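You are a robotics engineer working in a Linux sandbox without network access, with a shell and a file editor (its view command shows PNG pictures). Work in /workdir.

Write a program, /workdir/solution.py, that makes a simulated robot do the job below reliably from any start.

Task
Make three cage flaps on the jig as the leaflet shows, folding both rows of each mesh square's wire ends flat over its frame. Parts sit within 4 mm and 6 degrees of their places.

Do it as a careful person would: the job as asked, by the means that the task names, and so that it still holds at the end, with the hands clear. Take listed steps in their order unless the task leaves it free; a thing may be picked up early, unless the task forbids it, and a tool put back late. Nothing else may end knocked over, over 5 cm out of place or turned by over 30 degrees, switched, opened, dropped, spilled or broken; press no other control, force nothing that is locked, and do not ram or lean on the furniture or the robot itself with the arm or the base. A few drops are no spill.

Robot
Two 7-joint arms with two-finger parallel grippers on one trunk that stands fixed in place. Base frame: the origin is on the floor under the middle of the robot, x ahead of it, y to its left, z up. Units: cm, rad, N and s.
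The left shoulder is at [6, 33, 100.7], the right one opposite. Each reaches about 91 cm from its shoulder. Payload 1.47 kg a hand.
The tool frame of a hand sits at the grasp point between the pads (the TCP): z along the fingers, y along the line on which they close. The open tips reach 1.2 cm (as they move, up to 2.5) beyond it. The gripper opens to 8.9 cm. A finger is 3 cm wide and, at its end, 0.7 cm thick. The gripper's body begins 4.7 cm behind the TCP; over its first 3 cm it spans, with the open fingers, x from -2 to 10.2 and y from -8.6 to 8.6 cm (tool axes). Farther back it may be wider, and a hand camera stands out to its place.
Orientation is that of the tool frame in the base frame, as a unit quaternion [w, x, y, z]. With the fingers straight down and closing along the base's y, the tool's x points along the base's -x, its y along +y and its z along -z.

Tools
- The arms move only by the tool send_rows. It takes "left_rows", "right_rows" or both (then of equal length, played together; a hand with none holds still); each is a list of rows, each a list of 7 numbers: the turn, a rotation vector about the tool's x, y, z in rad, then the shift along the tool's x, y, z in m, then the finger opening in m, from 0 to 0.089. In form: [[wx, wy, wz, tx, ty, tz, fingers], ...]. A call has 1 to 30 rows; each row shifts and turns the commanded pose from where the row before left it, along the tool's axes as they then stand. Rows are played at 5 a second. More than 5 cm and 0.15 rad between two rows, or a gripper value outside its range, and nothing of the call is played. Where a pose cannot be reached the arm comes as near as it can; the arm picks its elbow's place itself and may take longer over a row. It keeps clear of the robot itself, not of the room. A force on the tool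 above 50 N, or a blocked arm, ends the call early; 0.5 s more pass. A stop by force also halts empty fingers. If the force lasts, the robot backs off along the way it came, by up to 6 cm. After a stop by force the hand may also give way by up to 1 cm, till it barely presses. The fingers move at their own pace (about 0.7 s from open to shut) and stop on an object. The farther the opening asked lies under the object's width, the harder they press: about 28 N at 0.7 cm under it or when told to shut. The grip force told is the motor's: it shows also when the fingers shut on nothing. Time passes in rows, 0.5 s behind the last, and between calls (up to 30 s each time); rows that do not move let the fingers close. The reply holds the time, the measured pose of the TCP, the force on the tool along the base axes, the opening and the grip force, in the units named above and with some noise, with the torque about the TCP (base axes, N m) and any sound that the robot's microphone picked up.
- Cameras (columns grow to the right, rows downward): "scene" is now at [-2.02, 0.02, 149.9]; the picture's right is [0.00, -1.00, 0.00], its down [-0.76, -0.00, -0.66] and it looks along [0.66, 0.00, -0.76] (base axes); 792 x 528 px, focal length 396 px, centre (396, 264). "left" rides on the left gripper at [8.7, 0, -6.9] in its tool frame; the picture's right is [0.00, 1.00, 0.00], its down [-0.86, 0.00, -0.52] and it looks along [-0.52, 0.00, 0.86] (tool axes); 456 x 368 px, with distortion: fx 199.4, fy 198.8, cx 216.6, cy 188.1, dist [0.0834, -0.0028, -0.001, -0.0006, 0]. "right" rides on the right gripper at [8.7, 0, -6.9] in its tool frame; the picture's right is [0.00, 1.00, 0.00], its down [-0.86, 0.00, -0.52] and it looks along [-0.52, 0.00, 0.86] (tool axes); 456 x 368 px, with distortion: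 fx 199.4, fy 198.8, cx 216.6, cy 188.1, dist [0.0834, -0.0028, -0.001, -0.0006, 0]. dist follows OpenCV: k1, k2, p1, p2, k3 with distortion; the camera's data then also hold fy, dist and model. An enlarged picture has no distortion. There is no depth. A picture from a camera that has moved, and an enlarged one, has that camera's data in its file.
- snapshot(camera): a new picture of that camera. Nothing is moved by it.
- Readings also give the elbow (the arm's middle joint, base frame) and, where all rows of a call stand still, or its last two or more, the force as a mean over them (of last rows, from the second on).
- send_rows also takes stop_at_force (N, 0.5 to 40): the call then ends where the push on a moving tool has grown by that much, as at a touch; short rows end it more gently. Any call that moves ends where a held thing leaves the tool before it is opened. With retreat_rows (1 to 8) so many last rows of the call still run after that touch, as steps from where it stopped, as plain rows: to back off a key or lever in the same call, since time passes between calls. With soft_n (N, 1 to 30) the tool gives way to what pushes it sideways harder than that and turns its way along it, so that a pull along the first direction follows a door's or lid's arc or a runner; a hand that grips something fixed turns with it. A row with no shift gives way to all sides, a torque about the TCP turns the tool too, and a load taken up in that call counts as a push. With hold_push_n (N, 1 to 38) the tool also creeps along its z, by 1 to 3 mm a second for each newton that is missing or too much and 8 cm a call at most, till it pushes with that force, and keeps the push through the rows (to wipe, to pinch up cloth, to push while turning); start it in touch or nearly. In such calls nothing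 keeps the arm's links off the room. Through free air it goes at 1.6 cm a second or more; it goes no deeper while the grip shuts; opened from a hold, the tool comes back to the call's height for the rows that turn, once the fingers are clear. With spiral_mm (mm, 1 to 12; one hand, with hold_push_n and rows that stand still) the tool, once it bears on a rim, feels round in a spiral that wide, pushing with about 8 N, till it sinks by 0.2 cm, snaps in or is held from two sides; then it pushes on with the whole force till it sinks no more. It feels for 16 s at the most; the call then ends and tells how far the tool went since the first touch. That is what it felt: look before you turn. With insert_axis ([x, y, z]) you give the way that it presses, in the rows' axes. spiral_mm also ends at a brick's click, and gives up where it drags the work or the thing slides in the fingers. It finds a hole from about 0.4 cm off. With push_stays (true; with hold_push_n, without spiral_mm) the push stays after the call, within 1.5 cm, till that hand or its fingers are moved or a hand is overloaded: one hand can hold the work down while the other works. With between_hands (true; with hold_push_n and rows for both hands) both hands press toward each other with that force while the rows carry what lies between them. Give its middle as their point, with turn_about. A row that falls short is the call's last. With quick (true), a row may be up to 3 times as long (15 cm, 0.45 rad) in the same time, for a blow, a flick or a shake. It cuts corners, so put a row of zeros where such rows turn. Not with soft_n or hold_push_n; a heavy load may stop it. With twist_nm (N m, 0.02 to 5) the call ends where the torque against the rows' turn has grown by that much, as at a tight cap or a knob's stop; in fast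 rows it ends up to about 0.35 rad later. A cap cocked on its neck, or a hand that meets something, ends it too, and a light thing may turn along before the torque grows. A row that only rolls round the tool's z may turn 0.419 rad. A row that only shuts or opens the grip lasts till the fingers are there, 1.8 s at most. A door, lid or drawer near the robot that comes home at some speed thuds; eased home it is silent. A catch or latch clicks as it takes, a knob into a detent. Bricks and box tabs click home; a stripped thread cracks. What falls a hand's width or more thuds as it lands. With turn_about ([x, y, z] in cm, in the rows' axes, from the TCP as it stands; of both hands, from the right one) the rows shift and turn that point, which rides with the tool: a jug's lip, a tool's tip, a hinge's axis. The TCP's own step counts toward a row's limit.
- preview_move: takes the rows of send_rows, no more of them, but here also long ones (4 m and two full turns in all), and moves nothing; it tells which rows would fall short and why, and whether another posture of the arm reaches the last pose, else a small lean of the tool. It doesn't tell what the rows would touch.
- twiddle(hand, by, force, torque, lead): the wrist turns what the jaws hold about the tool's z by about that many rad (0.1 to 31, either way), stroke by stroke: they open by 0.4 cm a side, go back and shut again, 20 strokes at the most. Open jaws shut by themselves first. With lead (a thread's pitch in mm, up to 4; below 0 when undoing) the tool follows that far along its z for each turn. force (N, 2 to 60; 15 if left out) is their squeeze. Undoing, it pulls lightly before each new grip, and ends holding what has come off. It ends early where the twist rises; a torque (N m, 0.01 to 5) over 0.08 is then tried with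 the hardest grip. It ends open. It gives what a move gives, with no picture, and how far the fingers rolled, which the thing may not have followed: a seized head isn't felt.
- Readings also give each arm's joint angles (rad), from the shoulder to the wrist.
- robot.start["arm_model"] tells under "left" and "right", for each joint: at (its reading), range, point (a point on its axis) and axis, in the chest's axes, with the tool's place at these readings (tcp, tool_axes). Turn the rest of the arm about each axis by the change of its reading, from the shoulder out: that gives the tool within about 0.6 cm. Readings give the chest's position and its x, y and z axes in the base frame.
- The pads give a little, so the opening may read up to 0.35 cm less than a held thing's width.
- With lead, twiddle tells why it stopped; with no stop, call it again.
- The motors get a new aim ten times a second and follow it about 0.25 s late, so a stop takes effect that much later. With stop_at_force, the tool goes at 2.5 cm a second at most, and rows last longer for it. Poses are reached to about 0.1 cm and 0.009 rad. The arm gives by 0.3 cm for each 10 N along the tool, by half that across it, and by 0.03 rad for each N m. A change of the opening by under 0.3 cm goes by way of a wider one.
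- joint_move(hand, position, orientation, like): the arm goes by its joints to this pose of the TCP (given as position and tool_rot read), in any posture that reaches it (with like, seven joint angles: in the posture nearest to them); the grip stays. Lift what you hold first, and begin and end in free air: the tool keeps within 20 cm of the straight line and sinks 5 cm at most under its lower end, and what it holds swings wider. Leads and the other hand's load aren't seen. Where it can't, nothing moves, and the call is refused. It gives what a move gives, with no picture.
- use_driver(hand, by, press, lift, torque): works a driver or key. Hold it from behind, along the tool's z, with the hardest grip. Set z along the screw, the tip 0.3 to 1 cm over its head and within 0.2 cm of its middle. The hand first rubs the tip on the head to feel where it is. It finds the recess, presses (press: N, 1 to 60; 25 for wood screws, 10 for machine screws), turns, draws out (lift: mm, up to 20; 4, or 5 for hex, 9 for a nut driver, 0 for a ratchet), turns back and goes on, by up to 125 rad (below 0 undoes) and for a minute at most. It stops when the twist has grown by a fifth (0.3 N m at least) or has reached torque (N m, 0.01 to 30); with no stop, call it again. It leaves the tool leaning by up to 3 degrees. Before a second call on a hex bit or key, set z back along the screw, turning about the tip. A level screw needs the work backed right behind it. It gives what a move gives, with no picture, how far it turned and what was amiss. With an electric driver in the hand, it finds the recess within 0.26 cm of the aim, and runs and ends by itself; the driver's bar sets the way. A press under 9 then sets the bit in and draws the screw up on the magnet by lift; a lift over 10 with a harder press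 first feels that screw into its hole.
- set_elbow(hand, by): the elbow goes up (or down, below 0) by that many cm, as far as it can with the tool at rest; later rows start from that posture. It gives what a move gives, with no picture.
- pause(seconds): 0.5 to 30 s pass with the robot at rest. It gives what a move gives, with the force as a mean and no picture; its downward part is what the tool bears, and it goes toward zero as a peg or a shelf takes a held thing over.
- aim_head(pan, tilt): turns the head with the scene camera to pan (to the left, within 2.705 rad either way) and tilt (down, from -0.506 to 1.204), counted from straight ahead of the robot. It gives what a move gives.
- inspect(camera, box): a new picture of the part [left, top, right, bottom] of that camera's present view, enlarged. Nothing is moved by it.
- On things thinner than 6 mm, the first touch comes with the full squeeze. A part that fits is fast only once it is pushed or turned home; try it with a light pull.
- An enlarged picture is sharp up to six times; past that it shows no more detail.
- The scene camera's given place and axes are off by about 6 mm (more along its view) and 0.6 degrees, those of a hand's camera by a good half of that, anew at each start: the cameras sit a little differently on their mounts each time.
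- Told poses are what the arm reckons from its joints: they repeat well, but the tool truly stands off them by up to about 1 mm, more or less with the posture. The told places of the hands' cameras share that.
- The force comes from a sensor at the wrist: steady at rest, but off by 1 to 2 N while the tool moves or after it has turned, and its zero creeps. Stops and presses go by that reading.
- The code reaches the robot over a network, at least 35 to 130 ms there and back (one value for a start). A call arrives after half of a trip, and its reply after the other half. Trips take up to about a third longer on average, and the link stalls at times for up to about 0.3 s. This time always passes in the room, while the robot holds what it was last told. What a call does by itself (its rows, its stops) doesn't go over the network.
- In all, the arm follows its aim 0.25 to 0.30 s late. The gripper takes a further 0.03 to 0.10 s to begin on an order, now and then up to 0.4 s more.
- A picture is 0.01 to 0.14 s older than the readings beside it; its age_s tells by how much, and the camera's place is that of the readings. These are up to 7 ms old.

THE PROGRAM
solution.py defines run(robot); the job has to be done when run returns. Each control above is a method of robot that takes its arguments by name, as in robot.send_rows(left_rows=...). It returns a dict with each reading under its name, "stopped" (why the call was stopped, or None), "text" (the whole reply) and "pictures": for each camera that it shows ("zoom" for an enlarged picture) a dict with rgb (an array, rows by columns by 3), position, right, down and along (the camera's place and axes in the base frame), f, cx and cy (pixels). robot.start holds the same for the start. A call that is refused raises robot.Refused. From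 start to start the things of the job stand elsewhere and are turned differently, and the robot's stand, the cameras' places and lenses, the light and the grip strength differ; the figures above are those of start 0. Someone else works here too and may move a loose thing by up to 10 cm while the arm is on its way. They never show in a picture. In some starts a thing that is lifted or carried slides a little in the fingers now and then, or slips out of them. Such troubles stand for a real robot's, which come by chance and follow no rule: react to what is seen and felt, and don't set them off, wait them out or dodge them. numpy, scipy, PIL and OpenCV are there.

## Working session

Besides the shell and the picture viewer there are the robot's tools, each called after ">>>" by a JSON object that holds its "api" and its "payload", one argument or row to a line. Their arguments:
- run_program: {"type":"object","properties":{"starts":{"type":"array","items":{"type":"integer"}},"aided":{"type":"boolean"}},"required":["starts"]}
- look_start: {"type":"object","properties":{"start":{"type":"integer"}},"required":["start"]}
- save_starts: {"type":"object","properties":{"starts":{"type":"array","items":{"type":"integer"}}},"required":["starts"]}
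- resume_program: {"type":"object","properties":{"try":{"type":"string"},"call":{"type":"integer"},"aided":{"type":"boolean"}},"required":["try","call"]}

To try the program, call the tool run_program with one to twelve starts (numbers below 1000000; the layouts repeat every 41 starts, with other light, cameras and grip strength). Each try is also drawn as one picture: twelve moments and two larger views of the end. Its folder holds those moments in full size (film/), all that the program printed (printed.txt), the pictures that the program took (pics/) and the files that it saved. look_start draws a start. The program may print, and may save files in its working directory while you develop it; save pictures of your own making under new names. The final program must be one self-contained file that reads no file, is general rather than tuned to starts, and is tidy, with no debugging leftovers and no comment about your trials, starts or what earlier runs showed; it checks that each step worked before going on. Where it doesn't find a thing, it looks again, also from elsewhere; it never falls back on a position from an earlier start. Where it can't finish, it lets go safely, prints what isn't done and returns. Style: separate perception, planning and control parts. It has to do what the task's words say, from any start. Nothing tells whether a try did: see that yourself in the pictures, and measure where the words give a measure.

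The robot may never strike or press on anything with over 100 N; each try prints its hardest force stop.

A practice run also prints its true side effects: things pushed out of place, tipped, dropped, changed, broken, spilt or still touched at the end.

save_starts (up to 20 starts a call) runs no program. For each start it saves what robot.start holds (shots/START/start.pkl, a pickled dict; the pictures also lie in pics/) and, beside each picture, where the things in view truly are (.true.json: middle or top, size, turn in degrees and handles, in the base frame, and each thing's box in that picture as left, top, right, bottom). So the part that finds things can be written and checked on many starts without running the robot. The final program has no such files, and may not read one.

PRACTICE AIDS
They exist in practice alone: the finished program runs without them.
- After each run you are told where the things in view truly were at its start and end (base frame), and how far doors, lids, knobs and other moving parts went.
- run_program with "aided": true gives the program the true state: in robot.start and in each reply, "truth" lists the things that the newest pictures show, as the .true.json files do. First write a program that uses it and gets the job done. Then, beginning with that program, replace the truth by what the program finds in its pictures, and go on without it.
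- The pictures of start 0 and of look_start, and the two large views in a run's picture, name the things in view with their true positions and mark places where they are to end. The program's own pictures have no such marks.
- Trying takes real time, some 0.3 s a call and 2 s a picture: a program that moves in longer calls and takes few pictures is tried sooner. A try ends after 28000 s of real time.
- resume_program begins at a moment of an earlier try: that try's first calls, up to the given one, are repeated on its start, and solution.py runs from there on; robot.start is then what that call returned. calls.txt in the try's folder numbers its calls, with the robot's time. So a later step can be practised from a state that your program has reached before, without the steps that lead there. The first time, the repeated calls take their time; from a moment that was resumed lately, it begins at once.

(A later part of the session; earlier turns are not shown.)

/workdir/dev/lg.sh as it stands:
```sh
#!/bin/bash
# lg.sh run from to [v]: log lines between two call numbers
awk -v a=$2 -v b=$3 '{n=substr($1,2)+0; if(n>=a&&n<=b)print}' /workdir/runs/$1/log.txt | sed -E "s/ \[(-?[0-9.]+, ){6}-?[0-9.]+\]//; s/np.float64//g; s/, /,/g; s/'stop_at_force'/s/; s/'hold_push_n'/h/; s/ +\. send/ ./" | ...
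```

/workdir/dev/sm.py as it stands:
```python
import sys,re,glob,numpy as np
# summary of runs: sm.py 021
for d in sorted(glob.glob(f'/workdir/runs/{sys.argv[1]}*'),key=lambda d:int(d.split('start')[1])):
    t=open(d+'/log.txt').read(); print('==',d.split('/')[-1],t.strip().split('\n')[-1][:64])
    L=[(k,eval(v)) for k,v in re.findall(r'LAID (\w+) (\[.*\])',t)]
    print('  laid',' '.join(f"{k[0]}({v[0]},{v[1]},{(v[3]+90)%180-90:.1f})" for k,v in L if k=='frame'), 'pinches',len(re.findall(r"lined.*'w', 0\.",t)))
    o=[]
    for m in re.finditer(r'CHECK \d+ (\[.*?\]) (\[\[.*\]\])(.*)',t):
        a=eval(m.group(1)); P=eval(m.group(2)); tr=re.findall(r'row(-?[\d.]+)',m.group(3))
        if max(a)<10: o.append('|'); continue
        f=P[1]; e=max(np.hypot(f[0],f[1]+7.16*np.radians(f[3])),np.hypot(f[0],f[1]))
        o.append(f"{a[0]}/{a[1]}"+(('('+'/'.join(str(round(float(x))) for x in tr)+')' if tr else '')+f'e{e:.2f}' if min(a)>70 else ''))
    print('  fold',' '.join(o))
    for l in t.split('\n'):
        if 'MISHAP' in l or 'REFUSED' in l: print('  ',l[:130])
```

>>> {"api": "run_program", "payload": {
  "starts": [57,46,47,49,51,53,54,55,58,59,61,63]
}}

```text
start 57: the program ran to its end; ended at 382 s after 301 calls; force stops 0; side effects: none; picture: runs/027_start57/film.png
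truly, at the start (base frame, cm): pronged mesh square middle [62.8, 27.8, 75.4], turned 171.0 degrees; bent flap frame middle [79.1, 27.3, 77.3], turned -90.0 degrees; pronged mesh square middle [78.3, 19.2, 75.4], turned -5.0 degrees; bent flap frame middle [79.1, -35.7, 77.3], turned -90.0 degrees; pronged mesh square middle [55.8, -46.2, 75.4], turned 78.0 degrees; bent flap frame middle [79.1, -47.4, 77.3], turned -90.0 degrees; flap jig middle [68.5, -9.2, 77.1], turned -90.0 degrees
truly, at the end (base frame, cm): pronged mesh square middle [65.0, -10.1, 78.4], turned 90.0 degrees; bent flap frame middle [72.2, 3.1, 78.5], turned -88.0 degrees; pronged mesh square middle [65.0, 2.6, 78.4], turned -90.0 degrees; bent flap frame middle [72.1, -9.8, 78.5], turned -90.0 degrees; pronged mesh square middle [64.9, -22.6, 78.4], turned 90.0 degrees; bent flap frame middle [72.0, -22.3, 78.5], turned -90.0 degrees
truly, parts that move: row of wire ends turns from -30 (shut) to 105 (open) degrees: -0 at the start, -0 to -0 on the way, -0 at the end; row of wire ends turns from -30 (shut) to 105 (open) degrees: 0 at the start, 0 to 0 on the way, 0 at the end; row of wire ends turns from -30 (shut) to 105 (open) degrees: -0 at the start, -0 to -0 on the way, -0 at the end; row of wire ends turns from -30 (shut) to 105 (open) degrees: 0 at the start, 0 to 0 on the way, 0 at the end; row of wire ends turns from -30 (shut) to 105 (open) degrees: -0 at the start, -0 to -0 on the way, -0 at the end; row of wire ends turns from -30 (shut) to 105 (open) degrees: -0 at the start, -0 to -0 on the way, -0 at the end; row of wire ends turns from -30 (shut) to 105 (open) degrees: -0 at the start, -0 to -0 on the way, -0 at the end; row of wire ends turns from -30 (shut) to 105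 (open) degrees: -0 at the start, -0 to -0 on the way, -0 at the end
The middle flap: done
The left flap: done
The right flap: done

start 46: the program ran to its end; ended at 356 s after 287 calls; force stops 0; side effects: none; picture: runs/027_start46/film.png
truly, at the start (base frame, cm): pronged mesh square middle [59.0, 30.3, 75.4], turned 18.0 degrees; bent flap frame middle [79.1, 37.3, 77.3], turned -90.0 degrees; pronged mesh square middle [70.0, 27.0, 75.4], turned -90.0 degrees; bent flap frame middle [79.1, -25.7, 77.3], turned -90.0 degrees; pronged mesh square middle [56.6, -37.7, 75.4], turned -164.0 degrees; bent flap frame middle [79.1, -37.4, 77.3], turned -90.0 degrees; flap jig middle [68.5, 0.7, 77.1], turned -90.0 degrees
truly, at the end (base frame, cm): pronged mesh square middle [65.0, 0.1, 78.4], turned 90.0 degrees; bent flap frame middle [72.0, 12.9, 78.5], turned -90.0 degrees; pronged mesh square middle [64.9, 12.6, 78.4], turned -90.0 degrees; bent flap frame middle [72.1, 0.4, 78.5], turned -89.0 degrees; pronged mesh square middle [64.9, -12.6, 78.4], turned -90.0 degrees; bent flap frame middle [72.0, -12.2, 78.5], turned -89.0 degrees
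truly, parts that move: row of wire ends turns from -30 (shut) to 105 (open) degrees: -0 at the start, -0 to -0 on the way, 0 at the end; row of wire ends turns from -30 (shut) to 105 (open) degrees: 0 at the start, 0 to 0 on the way, 0 at the end; row of wire ends turns from -30 (shut) to 105 (open) degrees: -0 at the start, -0 to -0 on the way, -0 at the end; row of wire ends turns from -30 (shut) to 105 (open) degrees: -0 at the start, -0 to -0 on the way, -0 at the end; row of wire ends turns from -30 (shut) to 105 (open) degrees: 0 at the start, 0 to 0 on the way, -0 at the end; row of wire ends turns from -30 (shut) to 105 (open) degrees: -0 at the start, -0 to -0 on the way, -0 at the end; row of wire ends turns from -30 (shut) to 105 (open) degrees: -0 at the start, -0 to -0 on the way, -0 at the end; row of wire ends turns from -30 (shut) to 105 (open) degrees: -0 at the start, -0 to -0 on the way, -0 at the end
The middle flap: done
The left flap: done
The right flap: done

start 47: the program ran to its end; ended at 435 s after 366 calls; force stops 0; side effects: none; picture: runs/027_start47/film.png
truly, at the start (base frame, cm): pronged mesh square middle [55.9, 28.2, 75.4], turned -172.0 degrees; bent flap frame middle [79.1, 32.3, 77.3], turned -90.0 degrees; pronged mesh square middle [67.7, 23.4, 75.4], turned -4.0 degrees; bent flap frame middle [79.1, -30.7, 77.3], turned -90.0 degrees; pronged mesh square middle [59.6, -42.3, 75.4], turned 38.0 degrees; bent flap frame middle [79.1, -42.4, 77.3], turned -90.0 degrees
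truly, at the end (base frame, cm): pronged mesh square middle [65.1, 7.6, 78.4], turned -90.0 degrees; bent flap frame middle [72.0, 7.9, 78.5], turned -90.0 degrees; pronged mesh square middle [65.0, -5.0, 78.4], turned 90.0 degrees; bent flap frame middle [71.9, -17.7, 78.5], turned -94.0 degrees; pronged mesh square middle [64.9, -17.5, 78.4], turned 88.0 degrees; bent flap frame middle [72.1, -4.8, 78.5], turned -90.0 degrees
truly, parts that move: row of wire ends turns from -30 (shut) to 105 (open) degrees: -0 at the start, -0 to -0 on the way, 0 at the end; row of wire ends turns from -30 (shut) to 105 (open) degrees: 0 at the start, 0 to 0 on the way, 0 at the end; row of wire ends turns from -30 (shut) to 105 (open) degrees: -0 at the start, -0 to -0 on the way, -0 at the end; row of wire ends turns from -30 (shut) to 105 (open) degrees: 0 at the start, 0 to 0 on the way, 0 at the end; row of wire ends turns from -30 (shut) to 105 (open) degrees: -0 at the start, -0 to -0 on the way, -0 at the end; row of wire ends turns from -30 (shut) to 105 (open) degrees: 0 at the start, 0 to 0 on the way, -0 at the end; row of wire ends turns from -30 (shut) to 105 (open) degrees: -0 at the start, -0 to -0 on the way, -0 at the end; row of wire ends turns from -30 (shut) to 105 (open) degrees: 0 at the start, 0 to 0 on the way, 0 at the end
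Trying again: the frame did not drop into its place
Trying again: the frame is caught on something
Trying again: the frame is caught on something
Trying again: the frame did not drop into its place
Trying again: the frame is caught on something
Trying again: the frame is caught on something
Trying again: the frame is caught on something
Trying again: the frame is caught on something
Trying again: the frame is caught on something
Trying again: the frame is caught on something
Not finished: too many steps failed
The middle flap: rows not folded
The left flap: rows not folded
The right flap: frame not laid, rows not folded

start 49: the program ran to its end; ended at 368 s after 282 calls; force stops 0; side effects: none; picture: runs/027_start49/film.png
truly, at the start (base frame, cm): pronged mesh square middle [57.8, 28.7, 75.4], turned -116.0 degrees; bent flap frame middle [79.1, 32.3, 77.3], turned -90.0 degrees; pronged mesh square middle [77.9, 21.2, 75.4], turned -176.0 degrees; bent flap frame middle [79.1, -30.7, 77.3], turned -90.0 degrees; pronged mesh square middle [59.2, -40.9, 75.4], turned -45.0 degrees; bent flap frame middle [79.1, -42.4, 77.3], turned -90.0 degrees; flap jig middle [68.5, -4.3, 77.1], turned -90.0 degrees
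truly, at the end (base frame, cm): pronged mesh square middle [64.9, 7.6, 78.4], turned -90.0 degrees; bent flap frame middle [72.0, 7.9, 78.5], turned -90.0 degrees; pronged mesh square middle [64.9, -5.1, 78.4], turned -90.0 degrees; bent flap frame middle [72.1, -4.9, 78.5], turned -90.0 degrees; pronged mesh square middle [64.9, -17.4, 78.4], turned -90.0 degrees; bent flap frame middle [72.0, -17.1, 78.5], turned -90.0 degrees
truly, parts that move: row of wire ends turns from -30 (shut) to 105 (open) degrees: -0 at the start, -0 to -0 on the way, 0 at the end; row of wire ends turns from -30 (shut) to 105 (open) degrees: 0 at the start, 0 to 0 on the way, 0 at the end; row of wire ends turns from -30 (shut) to 105 (open) degrees: 0 at the start, 0 to 0 on the way, 0 at the end; row of wire ends turns from -30 (shut) to 105 (open) degrees: 0 at the start, 0 to 0 on the way, 0 at the end; row of wire ends turns from -30 (shut) to 105 (open) degrees: -0 at the start, -0 to -0 on the way, 0 at the end; row of wire ends turns from -30 (shut) to 105 (open) degrees: 0 at the start, 0 to 0 on the way, 0 at the end; row of wire ends turns from -30 (shut) to 105 (open) degrees: 0 at the start, 0 to 0 on the way, 0 at the end; row of wire ends turns from -30 (shut) to 105 (open) degrees: 0 at the start, 0 to 0 on the way, 0 at the end
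The middle flap: done
The left flap: done
The right flap: done

start 51: the program ran to its end; ended at 357 s after 290 calls; force stops 0; side effects: none; picture: runs/027_start51/film.png
truly, at the start (base frame, cm): pronged mesh square middle [58.0, 29.3, 75.4], turned -112.0 degrees; bent flap frame middle [79.1, 37.3, 77.3], turned -90.0 degrees; pronged mesh square middle [70.0, 27.0, 75.4], turned -90.0 degrees; bent flap frame middle [79.1, -25.7, 77.3], turned -90.0 degrees; pronged mesh square middle [56.3, -27.0, 75.4], turned -38.0 degrees; bent flap frame middle [79.1, -37.4, 77.3], turned -90.0 degrees; flap jig middle [68.5, 0.7, 77.1], turned -90.0 degrees; cage flap job board middle [78.5, 0.0, 75.6], turned -90.0 degrees
truly, at the end (base frame, cm): pronged mesh square middle [64.9, 0.1, 78.4], turned -90.0 degrees; bent flap frame middle [72.0, 12.7, 78.5], turned -90.0 degrees; pronged mesh square middle [64.9, 12.5, 78.4], turned -90.0 degrees; bent flap frame middle [72.1, -12.3, 78.5], turned -90.0 degrees; pronged mesh square middle [64.9, -12.6, 78.4], turned -90.0 degrees; bent flap frame middle [72.0, 0.5, 78.5], turned -89.0 degrees
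truly, parts that move: row of wire ends turns from -30 (shut) to 105 (open) degrees: 0 at the start, 0 to 0 on the way, 0 at the end; row of wire ends turns from -30 (shut) to 105 (open) degrees: 0 at the start, 0 to 0 on the way, 0 at the end; row of wire ends turns from -30 (shut) to 105 (open) degrees: -0 at the start, -0 to -0 on the way, -0 at the end; row of wire ends turns from -30 (shut) to 105 (open) degrees: -0 at the start, -0 to -0 on the way, -0 at the end; row of wire ends turns from -30 (shut) to 105 (open) degrees: -0 at the start, -0 to -0 on the way, -0 at the end; row of wire ends turns from -30 (shut) to 105 (open) degrees: 0 at the start, 0 to 0 on the way, 0 at the end; row of wire ends turns from -30 (shut) to 105 (open) degrees: 0 at the start, 0 to 0 on the way, 0 at the end; row of wire ends turns from -30 (shut) to 105 (open) degrees: -0 at the start, -0 to -0 on the way, -0 at the end
The middle flap: done
The left flap: done
The right flap: done

start 53: the program ran to its end; ended at 360 s after 292 calls; force stops 0; side effects: none; picture: runs/027_start53/film.png
truly, at the start (base frame, cm): pronged mesh square middle [59.3, 40.0, 75.4], turned -173.0 degrees; bent flap frame middle [79.1, 42.3, 77.3], turned -90.0 degrees; pronged mesh square middle [70.0, 32.0, 75.4], turned -90.0 degrees; bent flap frame middle [79.1, -20.7, 77.3], turned -90.0 degrees; pronged mesh square middle [62.5, -25.4, 75.4], turned -124.0 degrees; bent flap frame middle [79.1, -32.4, 77.3], turned -90.0 degrees; flap jig middle [68.5, 5.7, 77.1], turned -90.0 degrees
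truly, at the end (base frame, cm): pronged mesh square middle [65.0, 5.1, 78.4], turned 90.0 degrees; bent flap frame middle [72.0, 18.0, 78.5], turned -89.0 degrees; pronged mesh square middle [64.9, 17.6, 78.4], turned -90.0 degrees; bent flap frame middle [72.1, 5.4, 78.5], turned -90.0 degrees; pronged mesh square middle [64.9, -7.6, 78.4], turned -90.0 degrees; bent flap frame middle [72.1, -7.4, 78.5], turned -90.0 degrees
truly, parts that move: row of wire ends turns from -30 (shut) to 105 (open) degrees: -0 at the start, -0 to -0 on the way, 0 at the end; row of wire ends turns from -30 (shut) to 105 (open) degrees: 0 at the start, 0 to 0 on the way, 0 at the end; row of wire ends turns from -30 (shut) to 105 (open) degrees: -0 at the start, -0 to -0 on the way, -0 at the end; row of wire ends turns from -30 (shut) to 105 (open) degrees: -0 at the start, -0 to -0 on the way, 0 at the end; row of wire ends turns from -30 (shut) to 105 (open) degrees: 0 at the start, 0 to 0 on the way, 0 at the end; row of wire ends turns from -30 (shut) to 105 (open) degrees: -0 at the start, -0 to -0 on the way, 0 at the end; row of wire ends turns from -30 (shut) to 105 (open) degrees: 0 at the start, 0 to 0 on the way, 0 at the end; row of wire ends turns from -30 (shut) to 105 (open) degrees: -0 at the start, -0 to -0 on the way, -0 at the end
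The middle flap: done
The left flap: done
The right flap: done

start 54: the program ran to its end; ended at 377 s after 300 calls; force stops 0; side effects: none; picture: runs/027_start54/film.png
truly, at the start (base frame, cm): pronged mesh square middle [59.0, 27.0, 75.4], turned -90.0 degrees; bent flap frame middle [79.1, 37.3, 77.3], turned -90.0 degrees; pronged mesh square middle [62.3, 36.3, 75.4], turned 179.0 degrees; bent flap frame middle [79.1, -25.7, 77.3], turned -90.0 degrees; pronged mesh square middle [61.5, -33.4, 75.4], turned 13.0 degrees; bent flap frame middle [79.1, -37.4, 77.3], turned -90.0 degrees; flap jig middle [68.5, 0.7, 77.1], turned -90.0 degrees
truly, at the end (base frame, cm): pronged mesh square middle [64.9, 12.6, 78.4], turned -90.0 degrees; bent flap frame middle [72.0, 12.9, 78.5], turned -90.0 degrees; pronged mesh square middle [64.9, 0.0, 78.4], turned 90.0 degrees; bent flap frame middle [72.1, -12.4, 78.5], turned -90.0 degrees; pronged mesh square middle [65.0, -12.6, 78.4], turned 90.0 degrees; bent flap frame middle [72.1, 0.2, 78.5], turned -90.0 degrees
truly, parts that move: row of wire ends turns from -30 (shut) to 105 (open) degrees: 0 at the start, 0 to 0 on the way, -0 at the end; row of wire ends turns from -30 (shut) to 105 (open) degrees: -0 at the start, -0 to 0.3 on the way, 0.3 at the end; row of wire ends turns from -30 (shut) to 105 (open) degrees: 0 at the start, 0 to 0 on the way, 0 at the end; row of wire ends turns from -30 (shut) to 105 (open) degrees: -0 at the start, -0 to -0 on the way, 0 at the end; row of wire ends turns from -30 (shut) to 105 (open) degrees: 0 at the start, 0 to 0 on the way, 0 at the end; row of wire ends turns from -30 (shut) to 105 (open) degrees: -0 at the start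, -0 to -0 on the way, 0 at the end; row of wire ends turns from -30 (shut) to 105 (open) degrees: 0 at the start, 0 to 0 on the way, -0 at the end; row of wire ends turns from -30 (shut) to 105 (open) degrees: 0 at the start, 0 to 0 on the way, 0 at the end
The middle flap: done
The left flap: done
The right flap: done

start 55: the program ran to its end; ended at 370 s after 288 calls; force stops 0; side effects: none; picture: runs/027_start55/film.png
truly, at the start (base frame, cm): pronged mesh square middle [56.2, 32.9, 75.4], turned -133.0 degrees; bent flap frame middle [79.1, 37.3, 77.3], turned -90.0 degrees; pronged mesh square middle [70.0, 27.0, 75.4], turned -90.0 degrees; bent flap frame middle [79.1, -25.7, 77.3], turned -90.0 degrees; pronged mesh square middle [60.5, -36.2, 75.4], turned -171.0 degrees; bent flap frame middle [79.1, -37.4, 77.3], turned -90.0 degrees; flap jig middle [68.5, 0.7, 77.1], turned -90.0 degrees
truly, at the end (base frame, cm): pronged mesh square middle [64.9, 0.1, 78.4], turned -90.0 degrees; bent flap frame middle [72.1, 13.1, 78.5], turned -89.0 degrees; pronged mesh square middle [64.9, 12.6, 78.4], turned -90.0 degrees; bent flap frame middle [72.0, 0.5, 78.5], turned -89.0 degrees; pronged mesh square middle [65.0, -12.5, 78.4], turned -90.0 degrees; bent flap frame middle [72.1, -12.3, 78.5], turned -90.0 degrees
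truly, parts that move: row of wire ends turns from -30 (shut) to 105 (open) degrees: -0 at the start, -0 to -0 on the way, -0 at the end; row of wire ends turns from -30 (shut) to 105 (open) degrees: 0 at the start, 0 to 0 on the way, 0 at the end; row of wire ends turns from -30 (shut) to 105 (open) degrees: -0 at the start, -0 to -0 on the way, -0 at the end; row of wire ends turns from -30 (shut) to 105 (open) degrees: -0 at the start, -0 to -0 on the way, -0 at the end; row of wire ends turns from -30 (shut) to 105 (open) degrees: 0 at the start, 0 to 0 on the way, -0 at the end; row of wire ends turns from -30 (shut) to 105 (open) degrees: -0 at the start, -0 to -0 on the way, 0 at the end; row of wire ends turns from -30 (shut) to 105 (open) degrees: 0 at the start, 0 to 0 on the way, 0 at the end; row of wire ends turns from -30 (shut) to 105 (open) degrees: 0 at the start, 0 to 0 on the way, 0 at the end
The middle flap: done
The left flap: done
The right flap: done

start 58: the program ran to its end; ended at 354 s after 290 calls; force stops 0; side effects: none; picture: runs/027_start58/film.png
truly, at the start (base frame, cm): pronged mesh square middle [58.5, 24.3, 75.4], turned 81.0 degrees; bent flap frame middle [79.1, 27.3, 77.3], turned -90.0 degrees; pronged mesh square middle [74.5, 17.1, 75.4], turned 70.0 degrees; bent flap frame middle [79.1, -35.7, 77.3], turned -90.0 degrees; pronged mesh square middle [60.9, -44.1, 75.4], turned -121.0 degrees; bent flap frame middle [79.1, -47.4, 77.3], turned -90.0 degrees
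truly, at the end (base frame, cm): pronged mesh square middle [64.9, -10.1, 78.4], turned 89.0 degrees; bent flap frame middle [72.0, 2.9, 78.5], turned -90.0 degrees; pronged mesh square middle [64.9, 2.6, 78.4], turned 90.0 degrees; bent flap frame middle [72.0, -22.2, 78.5], turned -90.0 degrees; pronged mesh square middle [64.9, -22.6, 78.4], turned -90.0 degrees; bent flap frame middle [72.1, -9.9, 78.5], turned -91.0 degrees
truly, parts that move: row of wire ends turns from -30 (shut) to 105 (open) degrees: 0 at the start, 0 to 0 on the way, 0 at the end; row of wire ends turns from -30 (shut) to 105 (open) degrees: 0 at the start, 0 to 0 on the way, -0 at the end; row of wire ends turns from -30 (shut) to 105 (open) degrees: -0 at the start, -0 to -0 on the way, 0 at the end; row of wire ends turns from -30 (shut) to 105 (open) degrees: 0 at the start, 0 to 0.1 on the way, 0.1 at the end; row of wire ends turns from -30 (shut) to 105 (open) degrees: 0 at the start, 0 to 0 on the way, 0 at the end; row of wire ends turns from -30 (shut) to 105 (open) degrees: 0 at the start, 0 to 0 on the way, 0 at the end; row of wire ends turns from -30 (shut) to 105 (open) degrees: 0 at the start, 0 to 0 on the way, 0 at the end; row of wire ends turns from -30 (shut) to 105 (open) degrees: 0 at the start, 0 to 0 on the way, 0 at the end
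The middle flap: done
The left flap: done
The right flap: done

start 59: the program ran to its end; ended at 346 s after 287 calls; force stops 0; side effects: none; picture: runs/027_start59/film.png
truly, at the start (base frame, cm): pronged mesh square middle [54.8, 37.8, 75.4], turned 91.0 degrees; bent flap frame middle [79.1, 42.3, 77.3], turned -90.0 degrees; pronged mesh square middle [70.0, 32.0, 75.4], turned -90.0 degrees; bent flap frame middle [79.1, -20.7, 77.3], turned -90.0 degrees; pronged mesh square middle [57.7, -25.5, 75.4], turned -95.0 degrees; bent flap frame middle [79.1, -32.4, 77.3], turned -90.0 degrees; flap jig middle [68.5, 5.7, 77.1], turned -90.0 degrees; cage flap job board middle [78.5, 5.0, 75.6], turned -90.0 degrees
truly, at the end (base frame, cm): pronged mesh square middle [64.9, 5.1, 78.4], turned 90.0 degrees; bent flap frame middle [72.1, 18.0, 78.5], turned -89.0 degrees; pronged mesh square middle [64.9, 17.6, 78.4], turned -90.0 degrees; bent flap frame middle [72.0, 5.5, 78.5], turned -89.0 degrees; pronged mesh square middle [65.0, -7.6, 78.4], turned -90.0 degrees; bent flap frame middle [72.1, -7.3, 78.5], turned -90.0 degrees
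truly, parts that move: row of wire ends turns from -30 (shut) to 105 (open) degrees: -0 at the start, -0 to -0 on the way, -0 at the end; row of wire ends turns from -30 (shut) to 105 (open) degrees: -0 at the start, -0 to -0 on the way, -0 at the end; row of wire ends turns from -30 (shut) to 105 (open) degrees: 0 at the start, 0 to 0 on the way, 0 at the end; row of wire ends turns from -30 (shut) to 105 (open) degrees: -0 at the start, -0 to -0 on the way, -0 at the end; row of wire ends turns from -30 (shut) to 105 (open) degrees: 0 at the start, 0 to 0 on the way, 0 at the end; row of wire ends turns from -30 (shut) to 105 (open) degrees: -0 at the start, -0 to -0 on the way, -0 at the end; row of wire ends turns from -30 (shut) to 105 (open) degrees: 0 at the start, 0 to 0 on the way, 0 at the end; row of wire ends turns from -30 (shut) to 105 (open) degrees: 0 at the start, 0 to 0 on the way, 0 at the end
The middle flap: done
The left flap: done
The right flap: done

start 61: the program ran to its end; ended at 357 s after 293 calls; force stops 0; side effects: none; picture: runs/027_start61/film.png
truly, at the start (base frame, cm): pronged mesh square middle [55.3, 25.9, 75.4], turned -134.0 degrees; bent flap frame middle [79.1, 32.3, 77.3], turned -90.0 degrees; pronged mesh square middle [78.2, 22.0, 75.4], turned -118.0 degrees; bent flap frame middle [79.1, -30.7, 77.3], turned -90.0 degrees; pronged mesh square middle [60.0, -40.7, 75.4], turned -133.0 degrees; bent flap frame middle [79.1, -42.4, 77.3], turned -90.0 degrees; flap jig middle [68.5, -4.3, 77.1], turned -90.0 degrees
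truly, at the end (base frame, cm): pronged mesh square middle [65.0, 7.6, 78.4], turned -90.0 degrees; bent flap frame middle [72.0, 8.0, 78.5], turned -90.0 degrees; pronged mesh square middle [64.9, -5.0, 78.4], turned -90.0 degrees; bent flap frame middle [72.0, -17.2, 78.5], turned -90.0 degrees; pronged mesh square middle [64.9, -17.5, 78.4], turned -90.0 degrees; bent flap frame middle [72.1, -4.8, 78.5], turned -91.0 degrees
truly, parts that move: row of wire ends turns from -30 (shut) to 105 (open) degrees: -0 at the start, -0 to -0 on the way, 0 at the end; row of wire ends turns from -30 (shut) to 105 (open) degrees: -0 at the start, -0 to -0 on the way, -0 at the end; row of wire ends turns from -30 (shut) to 105 (open) degrees: 0 at the start, 0 to 0 on the way, 0 at the end; row of wire ends turns from -30 (shut) to 105 (open) degrees: 0 at the start, 0 to 0 on the way, -0 at the end; row of wire ends turns from -30 (shut) to 105 (open) degrees: -0 at the start, -0 to -0 on the way, 0 at the end; row of wire ends turns from -30 (shut) to 105 (open) degrees: -0 at the start, -0 to -0 on the way, -0 at the end; row of wire ends turns from -30 (shut) to 105 (open) degrees: 0 at the start, 0 to 0 on the way, 0 at the end; row of wire ends turns from -30 (shut) to 105 (open) degrees: 0 at the start, 0 to 0 on the way, 0 at the end
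The middle flap: done
The left flap: done
The right flap: done

start 63: the program ran to its end; ended at 357 s after 286 calls; force stops 0; side effects: none; picture: runs/027_start63/film.png
truly, at the start (base frame, cm): pronged mesh square middle [66.8, 41.6, 74.2], turned 67.0 degrees; bent flap frame middle [79.1, 27.3, 77.3], turned -90.0 degrees; pronged mesh square middle [77.3, 16.6, 75.4], turned 8.0 degrees; bent flap frame middle [79.1, -35.7, 77.3], turned -90.0 degrees; pronged mesh square middle [54.3, -46.8, 75.4], turned -175.0 degrees; bent flap frame middle [79.1, -47.4, 77.3], turned -90.0 degrees; flap jig middle [68.5, -9.3, 77.1], turned -90.0 degrees; row of wire ends middle [50.7, -47.1, 76.1], turned to -0.0 degrees (shut -30.0, open 105.0)
truly, at the end (base frame, cm): pronged mesh square middle [64.9, 2.6, 78.4], turned 90.0 degrees; bent flap frame middle [72.0, 2.9, 78.5], turned -90.0 degrees; pronged mesh square middle [65.0, -10.1, 78.4], turned 90.0 degrees; bent flap frame middle [72.0, -22.2, 78.5], turned -89.0 degrees; pronged mesh square middle [64.9, -22.6, 78.4], turned -90.0 degrees; bent flap frame middle [72.0, -9.8, 78.5], turned -89.0 degrees
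truly, parts that move: row of wire ends turns from -30 (shut) to 105 (open) degrees: -0 at the start, -0 to -0 on the way, -0 at the end; row of wire ends turns from -30 (shut) to 105 (open) degrees: 0 at the start, 0 to 0 on the way, 0 at the end; row of wire ends turns from -30 (shut) to 105 (open) degrees: -0 at the start, -0 to -0 on the way, 0 at the end; row of wire ends turns from -30 (shut) to 105 (open) degrees: 0 at the start, 0 to 0 on the way, 0 at the end; row of wire ends turns from -30 (shut) to 105 (open) degrees: 0 at the start, 0 to 0 on the way, 0 at the end; row of wire ends turns from -30 (shut) to 105 (open) degrees: 0 at the start, 0 to 0 on the way, 0 at the end; row of wire ends turns from -30 (shut) to 105 (open) degrees: 0 at the start, 0 to 0 on the way, 0 at the end; row of wire ends turns from -30 (shut) to 105 (open) degrees: 0 at the start, 0 to 0 on the way, 0 at the end
The middle flap: done
The left flap: done
The right flap: done
```

```bash
cd /workdir; python3 dev/sm.py 027
```

```text
== 027_start46 [287 356] cpu 11 j3 (0.283, 123) elbow (-34.5, 182)
  laid f(0.08,-0.01,0.5) f(0.06,0.01,0.1) f(0.06,0.03,-0.2) pinches 1
  fold | 45/57 96/96e0.13 | 60/51 96/93e0.13 | 48/45 99/93e0.19 96/93e0.13 96/99e0.13
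== 027_start47 [366 435] cpu 51 j3 (0.328, 62) elbow (-31.7, 120)
  laid f(0.03,-0.04,0.0) pinches 8
  fold 
   [171 195] MISHAP in lay the frame did not drop into its place
   [195 222] MISHAP in step the frame is caught on something
   [220 252] MISHAP in step the frame is caught on something
   [246 283] MISHAP in lay the frame did not drop into its place
   [270 310] MISHAP in step the frame is caught on something
   [289 332] MISHAP in step the frame is caught on something
   [308 357] MISHAP in step the frame is caught on something
   [327 381] MISHAP in step the frame is caught on something
   [346 405] MISHAP in step the frame is caught on something
   [365 429] MISHAP in step the frame is caught on something
== 027_start49 [282 368] cpu 12 j3 (0.428, 64) elbow (-31.8, 176)
  laid f(0.09,-0.09,-0.0) f(-0.01,-0.03,-0.5) f(0.01,-0.03,-0.0) pinches 0
  fold | 42/48 102/93e0.21 | 45/57 90/105e0.18 | 51/45 99/93e0.23 90/102e0.19 102/93e0.22
== 027_start51 [290 357] cpu 11 j3 (0.099, 113) elbow (-35.0, 130)
  laid f(0.06,0.0,0.1) f(0.11,-0.05,-0.7) f(0.06,-0.01,-0.0) pinches 1
  fold | 57/60 96/99e0.15 | 51/51 99/87e0.28 | 54/60 96/93e0.11 99/90e0.28 96/99e0.15
== 027_start53 [292 360] cpu 12 j3 (0.36, 62) elbow (-38.0, 31)
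  laid f(0.06,-0.02,-0.0) f(0.07,0.07,-0.2) f(0.09,-0.03,-0.3) pinches 1
  fold | 39/54 96/96e0.20 | 48/42 99/90e0.17 | 51/42 99/96e0.27 96/90e0.16 96/96e0.19
== 027_start54 [300 377] cpu 12 j3 (0.316, 66) elbow (-34.9, 140)
  laid f(0.1,0.07,-0.5) f(0.09,0.03,-0.2) f(0.08,-0.06,-0.8) pinches 2
  fold | 48/57 96/96e0.19 | 48/48 99/99e0.07 | 63/51 99/96e0.19 99/99e0.08 96/96e0.19
== 027_start55 [288 370] cpu 11 j3 (0.3, 123) elbow (-35.0, 182)
  laid f(0.08,0.02,-0.2) f(0.1,-0.04,-0.5) f(0.07,-0.02,-0.1) pinches 1
  fold | 54/60 96/93e0.17 | 63/48 99/93e0.26 | 54/51 99/96e0.26 99/90e0.25 96/96e0.17
== 027_start57 [301 382] cpu 12 j3 (0.257, 103) elbow (-28.6, 197)
  laid f(0.06,-0.0,-0.2) f(0.06,0.0,-0.4) f(0.04,-0.07,-0.0) pinches 2
  fold | 63/60 99/99e0.16 | 54/63 96/102e0.12 | 60/48 96/90e0.31 96/102e0.13 96/99e0.16
== 027_start58 [290 354] cpu 11 j3 (0.258, 11) elbow (-29.0, 130)
  laid f(0.08,-0.03,-0.2) f(0.03,-0.03,-0.1) f(0.08,-0.03,0.0) pinches 1
  fold | 51/60 96/96e0.12 | 51/45 99/96e0.15 | 51/48 96/93e0.19 99/96e0.16 99/96e0.13
== 027_start59 [287 346] cpu 11 j3 (0.133, 23) elbow (-38.3, 287)
  laid f(0.04,0.01,-0.0) f(0.11,0.01,-0.2) f(0.01,0.1,-0.1) pinches 1
  fold | 39/57 96/96e0.09 | 54/48 99/93e0.26 | 60/57 99/96e0.25 99/93e0.27 96/99e0.08
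== 027_start61 [293 357] cpu 11 j3 (0.218, 52) elbow (-32.0, 134)
  laid f(0.1,0.0,-0.5) f(0.03,-0.03,0.3) f(0.02,-0.01,-0.3) pinches 1
  fold | 39/54 102/96e0.18 | 42/51 96/93e0.08 | 63/54 105/90e0.24 96/93e0.07 102/96e0.17
== 027_start63 [286 357] cpu 12 j3 (0.426, 64) elbow (-29.0, 122)
  laid f(0.03,0.01,0.4) f(0.05,0.05,0.0) f(0.06,-0.04,0.4) pinches 0
  fold | 42/60 96/96e0.16 | 48/60 99/99e0.16 | 51/45 96/99e0.18 96/99e0.16 96/96e0.16
```

```bash
cd /workdir && ls && wc -l src/*.py && W=200 bash dev/lg.sh 027_start47 150 225
```

```text
__pycache__
dev
pics
runs
shots
solution.py
src
start0
  155 src/p1_drawings.py
  336 src/p2_perception.py
  264 src/p3_planning.py
  174 src/p4_control.py
  492 src/p5_job.py
 1421 total
[150 174] . l 7 {s: 4} [71.67,31.99,78.55] F [0.3,0.1,0.0] o 7.96 0.0 
[151 175] . l 2  [71.73,31.96,78.7] F [0.0,0.2,1.4] o 6.88 13.5 
[152 177] . l 4 {s: 6} [71.73,31.9,80.2] F [0.3,-0.2,-0.2] o 6.88 14.2 
[153 178] . l 3  [71.78,31.93,82.27] F [0.3,0.0,0.4] o 6.88 14.0 
[155 179]  spot 37 True [72.05,31.93,80.81,-0.02,-0.01,-0.46] inhand [0.29,0.02,-1.42,-0.02,-0.13,-0.0] 
[156 181] . l 5  [64.75,31.97,82.32] F [0.5,-0.1,0.1] o 6.88 12.9 
[157 184] . l 14  [64.83,7.44,82.26] F [0.6,0.0,0.3] o 6.88 13.4 
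[159 185]  watch 38 [64.99,7.47,78.1,-0.1,0.18,-0.1]
[159 185]  spot 38 True [65.11,7.51,80.9,0.08,1.4,1.62] inhand [0.31,0.04,-1.34,0.08,1.17,1.73] 
[160 186] . l 2  [64.69,7.54,81.64] F [-0.1,0.2,-0.4] o 6.88 13.3 
[162 187]  watch 39 [65.01,7.49,78.1,-0.1,0.2,-0.0]
[162 187]  spot 39 True [65.0,7.48,80.3,0.35,0.45,1.09] inhand [0.28,0.02,-1.34,-0.07,1.59,2.92] 
[163 188] . l 1  [64.84,7.55,82.0] F [0.2,-0.2,-0.6] o 6.88 13.5 
[164 189] . l 1  [64.9,7.5,81.72] F [0.3,-0.1,0.5] o 6.88 13.6 
[166 190]  watch 40 [64.97,7.48,78.1,-0.11,0.18,-0.02]
[166 190]  spot 40 True [65.17,7.47,80.43,0.31,0.1,0.4] inhand [0.25,0.03,-1.32,0.01,1.47,3.15] 
[167 191] . l 2  [64.89,7.5,81.74] F [0.1,-0.2,0.4] o 7.56 0.1 
[168 193] . l 4  [64.86,7.52,83.93] F [0.2,-0.3,0.0] o 7.56 0.1 
[169 194] . l 2  [64.89,7.51,83.97] F [0.0,-0.1,-0.1] o 8.88 0.1 
[171 195]  watch 41 [64.97,7.5,78.12,-0.12,0.11,-0.08]
[171 195]  spot 41 True [64.77,7.59,78.43,-0.66,0.03,-0.22] inhand  
[171 195] MISHAP in lay the frame did not drop into its place
[172 196] . l 2  [64.9,7.51,86.21] F [-0.1,0.4,0.0] o 8.88 0.0 
[173 198]    . join l 0  [60.18,9.56,93.78] F [0.1,-0.7,0.0] o 8.88 0.1 
[174 198] . l 2  [60.2,9.59,93.8] F [0.1,-0.6,0.5] o 8.88 0.1 
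[176 200] sweep 42 [('frame',[64.69,7.52,78.48,-0.82,-0.05,-0.03]),('frame',[64.9,-5.05,78.51,-0.25,0.02,-0.35])] 
[176 200] plan ('left','frame',[64.69,7.52,78.48,-0.82],'->',(7.5),'w',0.22,[6.86,4.91,2.21,8.0,-10.0,-0.0],6.36,[-0.5,-1.4])
[177 205]    . join l 0  [71.69,12.35,86.16] F [0.4,-0.2,0.0] o 8.88 0.0 
[178 206] . l 1  [71.58,12.36,85.68] F [0.4,-0.3,0.1] o 8.88 0.0 
[180 207]  spot 43 True [64.77,7.59,78.45,-0.63,-0.1,-0.2] inhand  
[181 208] . l 3  [71.72,12.42,82.62] F [0.6,0.0,0.3] o 1.52 0.1 
[183 209]  spot 44 True [64.76,7.62,78.41,-0.63,-0.13,0.02] inhand  
[183 209] lined ('left','frame',[64.76,7.62,78.41,-0.63],'->',(7.5),'w',0.22,[6.86,4.91,2.21,8.0,-10.0,-0.0],6.29,[0.0,1.2])
[184 211] . l 7 {s: 4} [71.65,12.41,80.64] F [0.1,-0.4,-0.2] o 1.52 0.0 
[185 212] . l 2  [71.66,12.41,80.65] F [-0.1,-0.3,0.3] o 0.2 23.9 
[186 213] . l 1 {s: 6} [71.66,12.41,80.86] F [0.1,0.0,-0.5] o 0.2 23.8 
[187 214] . l 3 {s: 6} [71.6,12.68,80.91] F [0.2,-1.9,0.1] o 0.2 24.0 stopped in row 3 (left hand): the force on the tool changed by as much as was asked; the commanded pose now lies on the row's line
[188 215] . l 1  [71.71,12.6,80.82] F [-0.2,-0.5,0.5] o 0.2 24.1 
[189 216] . l 1 {s: 3} [71.72,12.56,80.76] F [0.3,-0.8,1.4] o 0.2 24.3 
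[190 217] . l 2  [71.71,12.58,80.64] F [0.6,0.0,-0.1] o 0.8 0.0 
[191 218] . l 3  [71.67,12.55,86.14] F [0.2,0.2,0.6] o 0.8 0.0 
[192 220]    . join l 0  [60.09,9.82,93.78] F [-0.4,-0.5,0.3] o 0.8 0.1 
[193 221] . l 2  [60.11,9.81,93.78] F [-0.5,0.0,0.2] o 8.88 0.1 
[195 222] sweep 45 [('frame',[64.75,7.65,78.5,-0.58,-0.04,0.07]),('frame',[64.91,-5.0,78.53,-0.27,-0.03,-0.32])] 
[195 222] MISHAP in step the frame is caught on something
[196 228]    . join l 0  [31.94,32.98,117.68] F [0.3,0.1,0.0] o 8.88 0.0 
[201 228] survey 49 [('frame',[64.75,7.65,78.5,-0.58]),('frame',[72.04,-31.21,77.3,-0.11])]
[201 228] plan ('left','frame',[64.75,7.65,78.5,-0.58],'->',(7.5),'w',0.22,[6.86,4.91,2.21,8.0,-10.0,-0.0],6.29,[-0.2,1.2])
[202 234]    . join l 0  [71.66,12.5,86.18] F [0.6,0.3,0.1] o 8.88 0.1 
[203 234] . l 1  [71.69,12.47,85.7] F [0.0,0.1,0.4] o 8.88 0.1 
[205 236]  spot 50 True [64.82,7.73,78.46,-0.37,-0.14,-0.08] inhand  
[206 237] . l 3  [71.74,12.6,82.63] F [0.3,0.1,-0.1] o 1.48 0.0 
[208 238]  spot 51 True [64.81,7.72,78.44,-0.37,-0.16,0.07] inhand  
[208 238] lined ('left','frame',[64.81,7.72,78.44,-0.37],'->',(7.5),'w',0.22,[6.86,4.91,2.21,8.0,-10.0,-0.0],6.29,[-0.4,1.2])
[209 240] . l 7 {s: 4} [71.75,12.57,80.63] F [-0.2,0.2,0.0] o 1.48 0.2 
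[210 242] . l 2  [71.75,12.57,80.71] F [-0.5,-0.2,0.1] o 0.2 23.6 
[211 243] . l 1 {s: 6} [71.78,12.57,80.91] F [0.5,0.4,-0.2] o 0.2 23.9 
[212 244] . l 3 {s: 6} [71.6,12.74,80.94] F [0.3,-2.4,-0.1] o 0.2 24.2 stopped in row 3 (left hand): the force on the tool changed by as much as was asked; the commanded pose now lies on the row's lin
[213 245] . l 1  [71.82,12.68,80.9] F [-0.2,-1.9,0.1] o 0.2 24.2 
[214 246] . l 1 {s: 3} [71.82,12.66,80.8] F [-0.4,-1.3,0.4] o 0.2 24.3 
[215 247] . l 2  [71.82,12.69,80.75] F [-0.9,-0.1,0.5] o 0.8 0.1 
[216 248] . l 3  [71.83,12.62,86.19] F [-0.5,-0.2,0.5] o 0.8 0.0 
[217 249]    . join l 0  [60.14,9.82,93.82] F [-0.2,0.0,0.8] o 0.8 0.1 
[218 251] . l 2  [60.14,9.81,93.84] F [-0.7,-0.1,0.8] o 8.88 0.0 
[220 252] sweep 52 [('frame',[64.84,7.67,78.47,-0.01,-0.11,-0.03]),('frame',[64.91,-4.99,78.49,-0.28,0.09,-0.39])] 
[220 252] MISHAP in step the frame is caught on something
[220 252] plan ('right','frame',[72.04,-31.21,77.3,-0.11],'->',(-17.5),'w',6.88,[-0.25,0.0,1.42,0.0,0.0,-0.0],1.33,[0.0,0.0])
[221 258]    . join l 0  [31.99,33.02,117.73] F [-0.5,0.2,0.0] o 8.88 0.1 
[222 260]    . join r 0  [71.77,-31.2,86.13] F [0.3,0.4,-0.7] o 8.88 0.0 
[223 261] . r 2  [71.76,-31.22,83.62] F [0.2,0.3,-0.5] o 8.88 0.1 
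[225 262]  spot 53 True [71.89,-31.06,77.37,0.1,0.24,-0.33] inhand  
```

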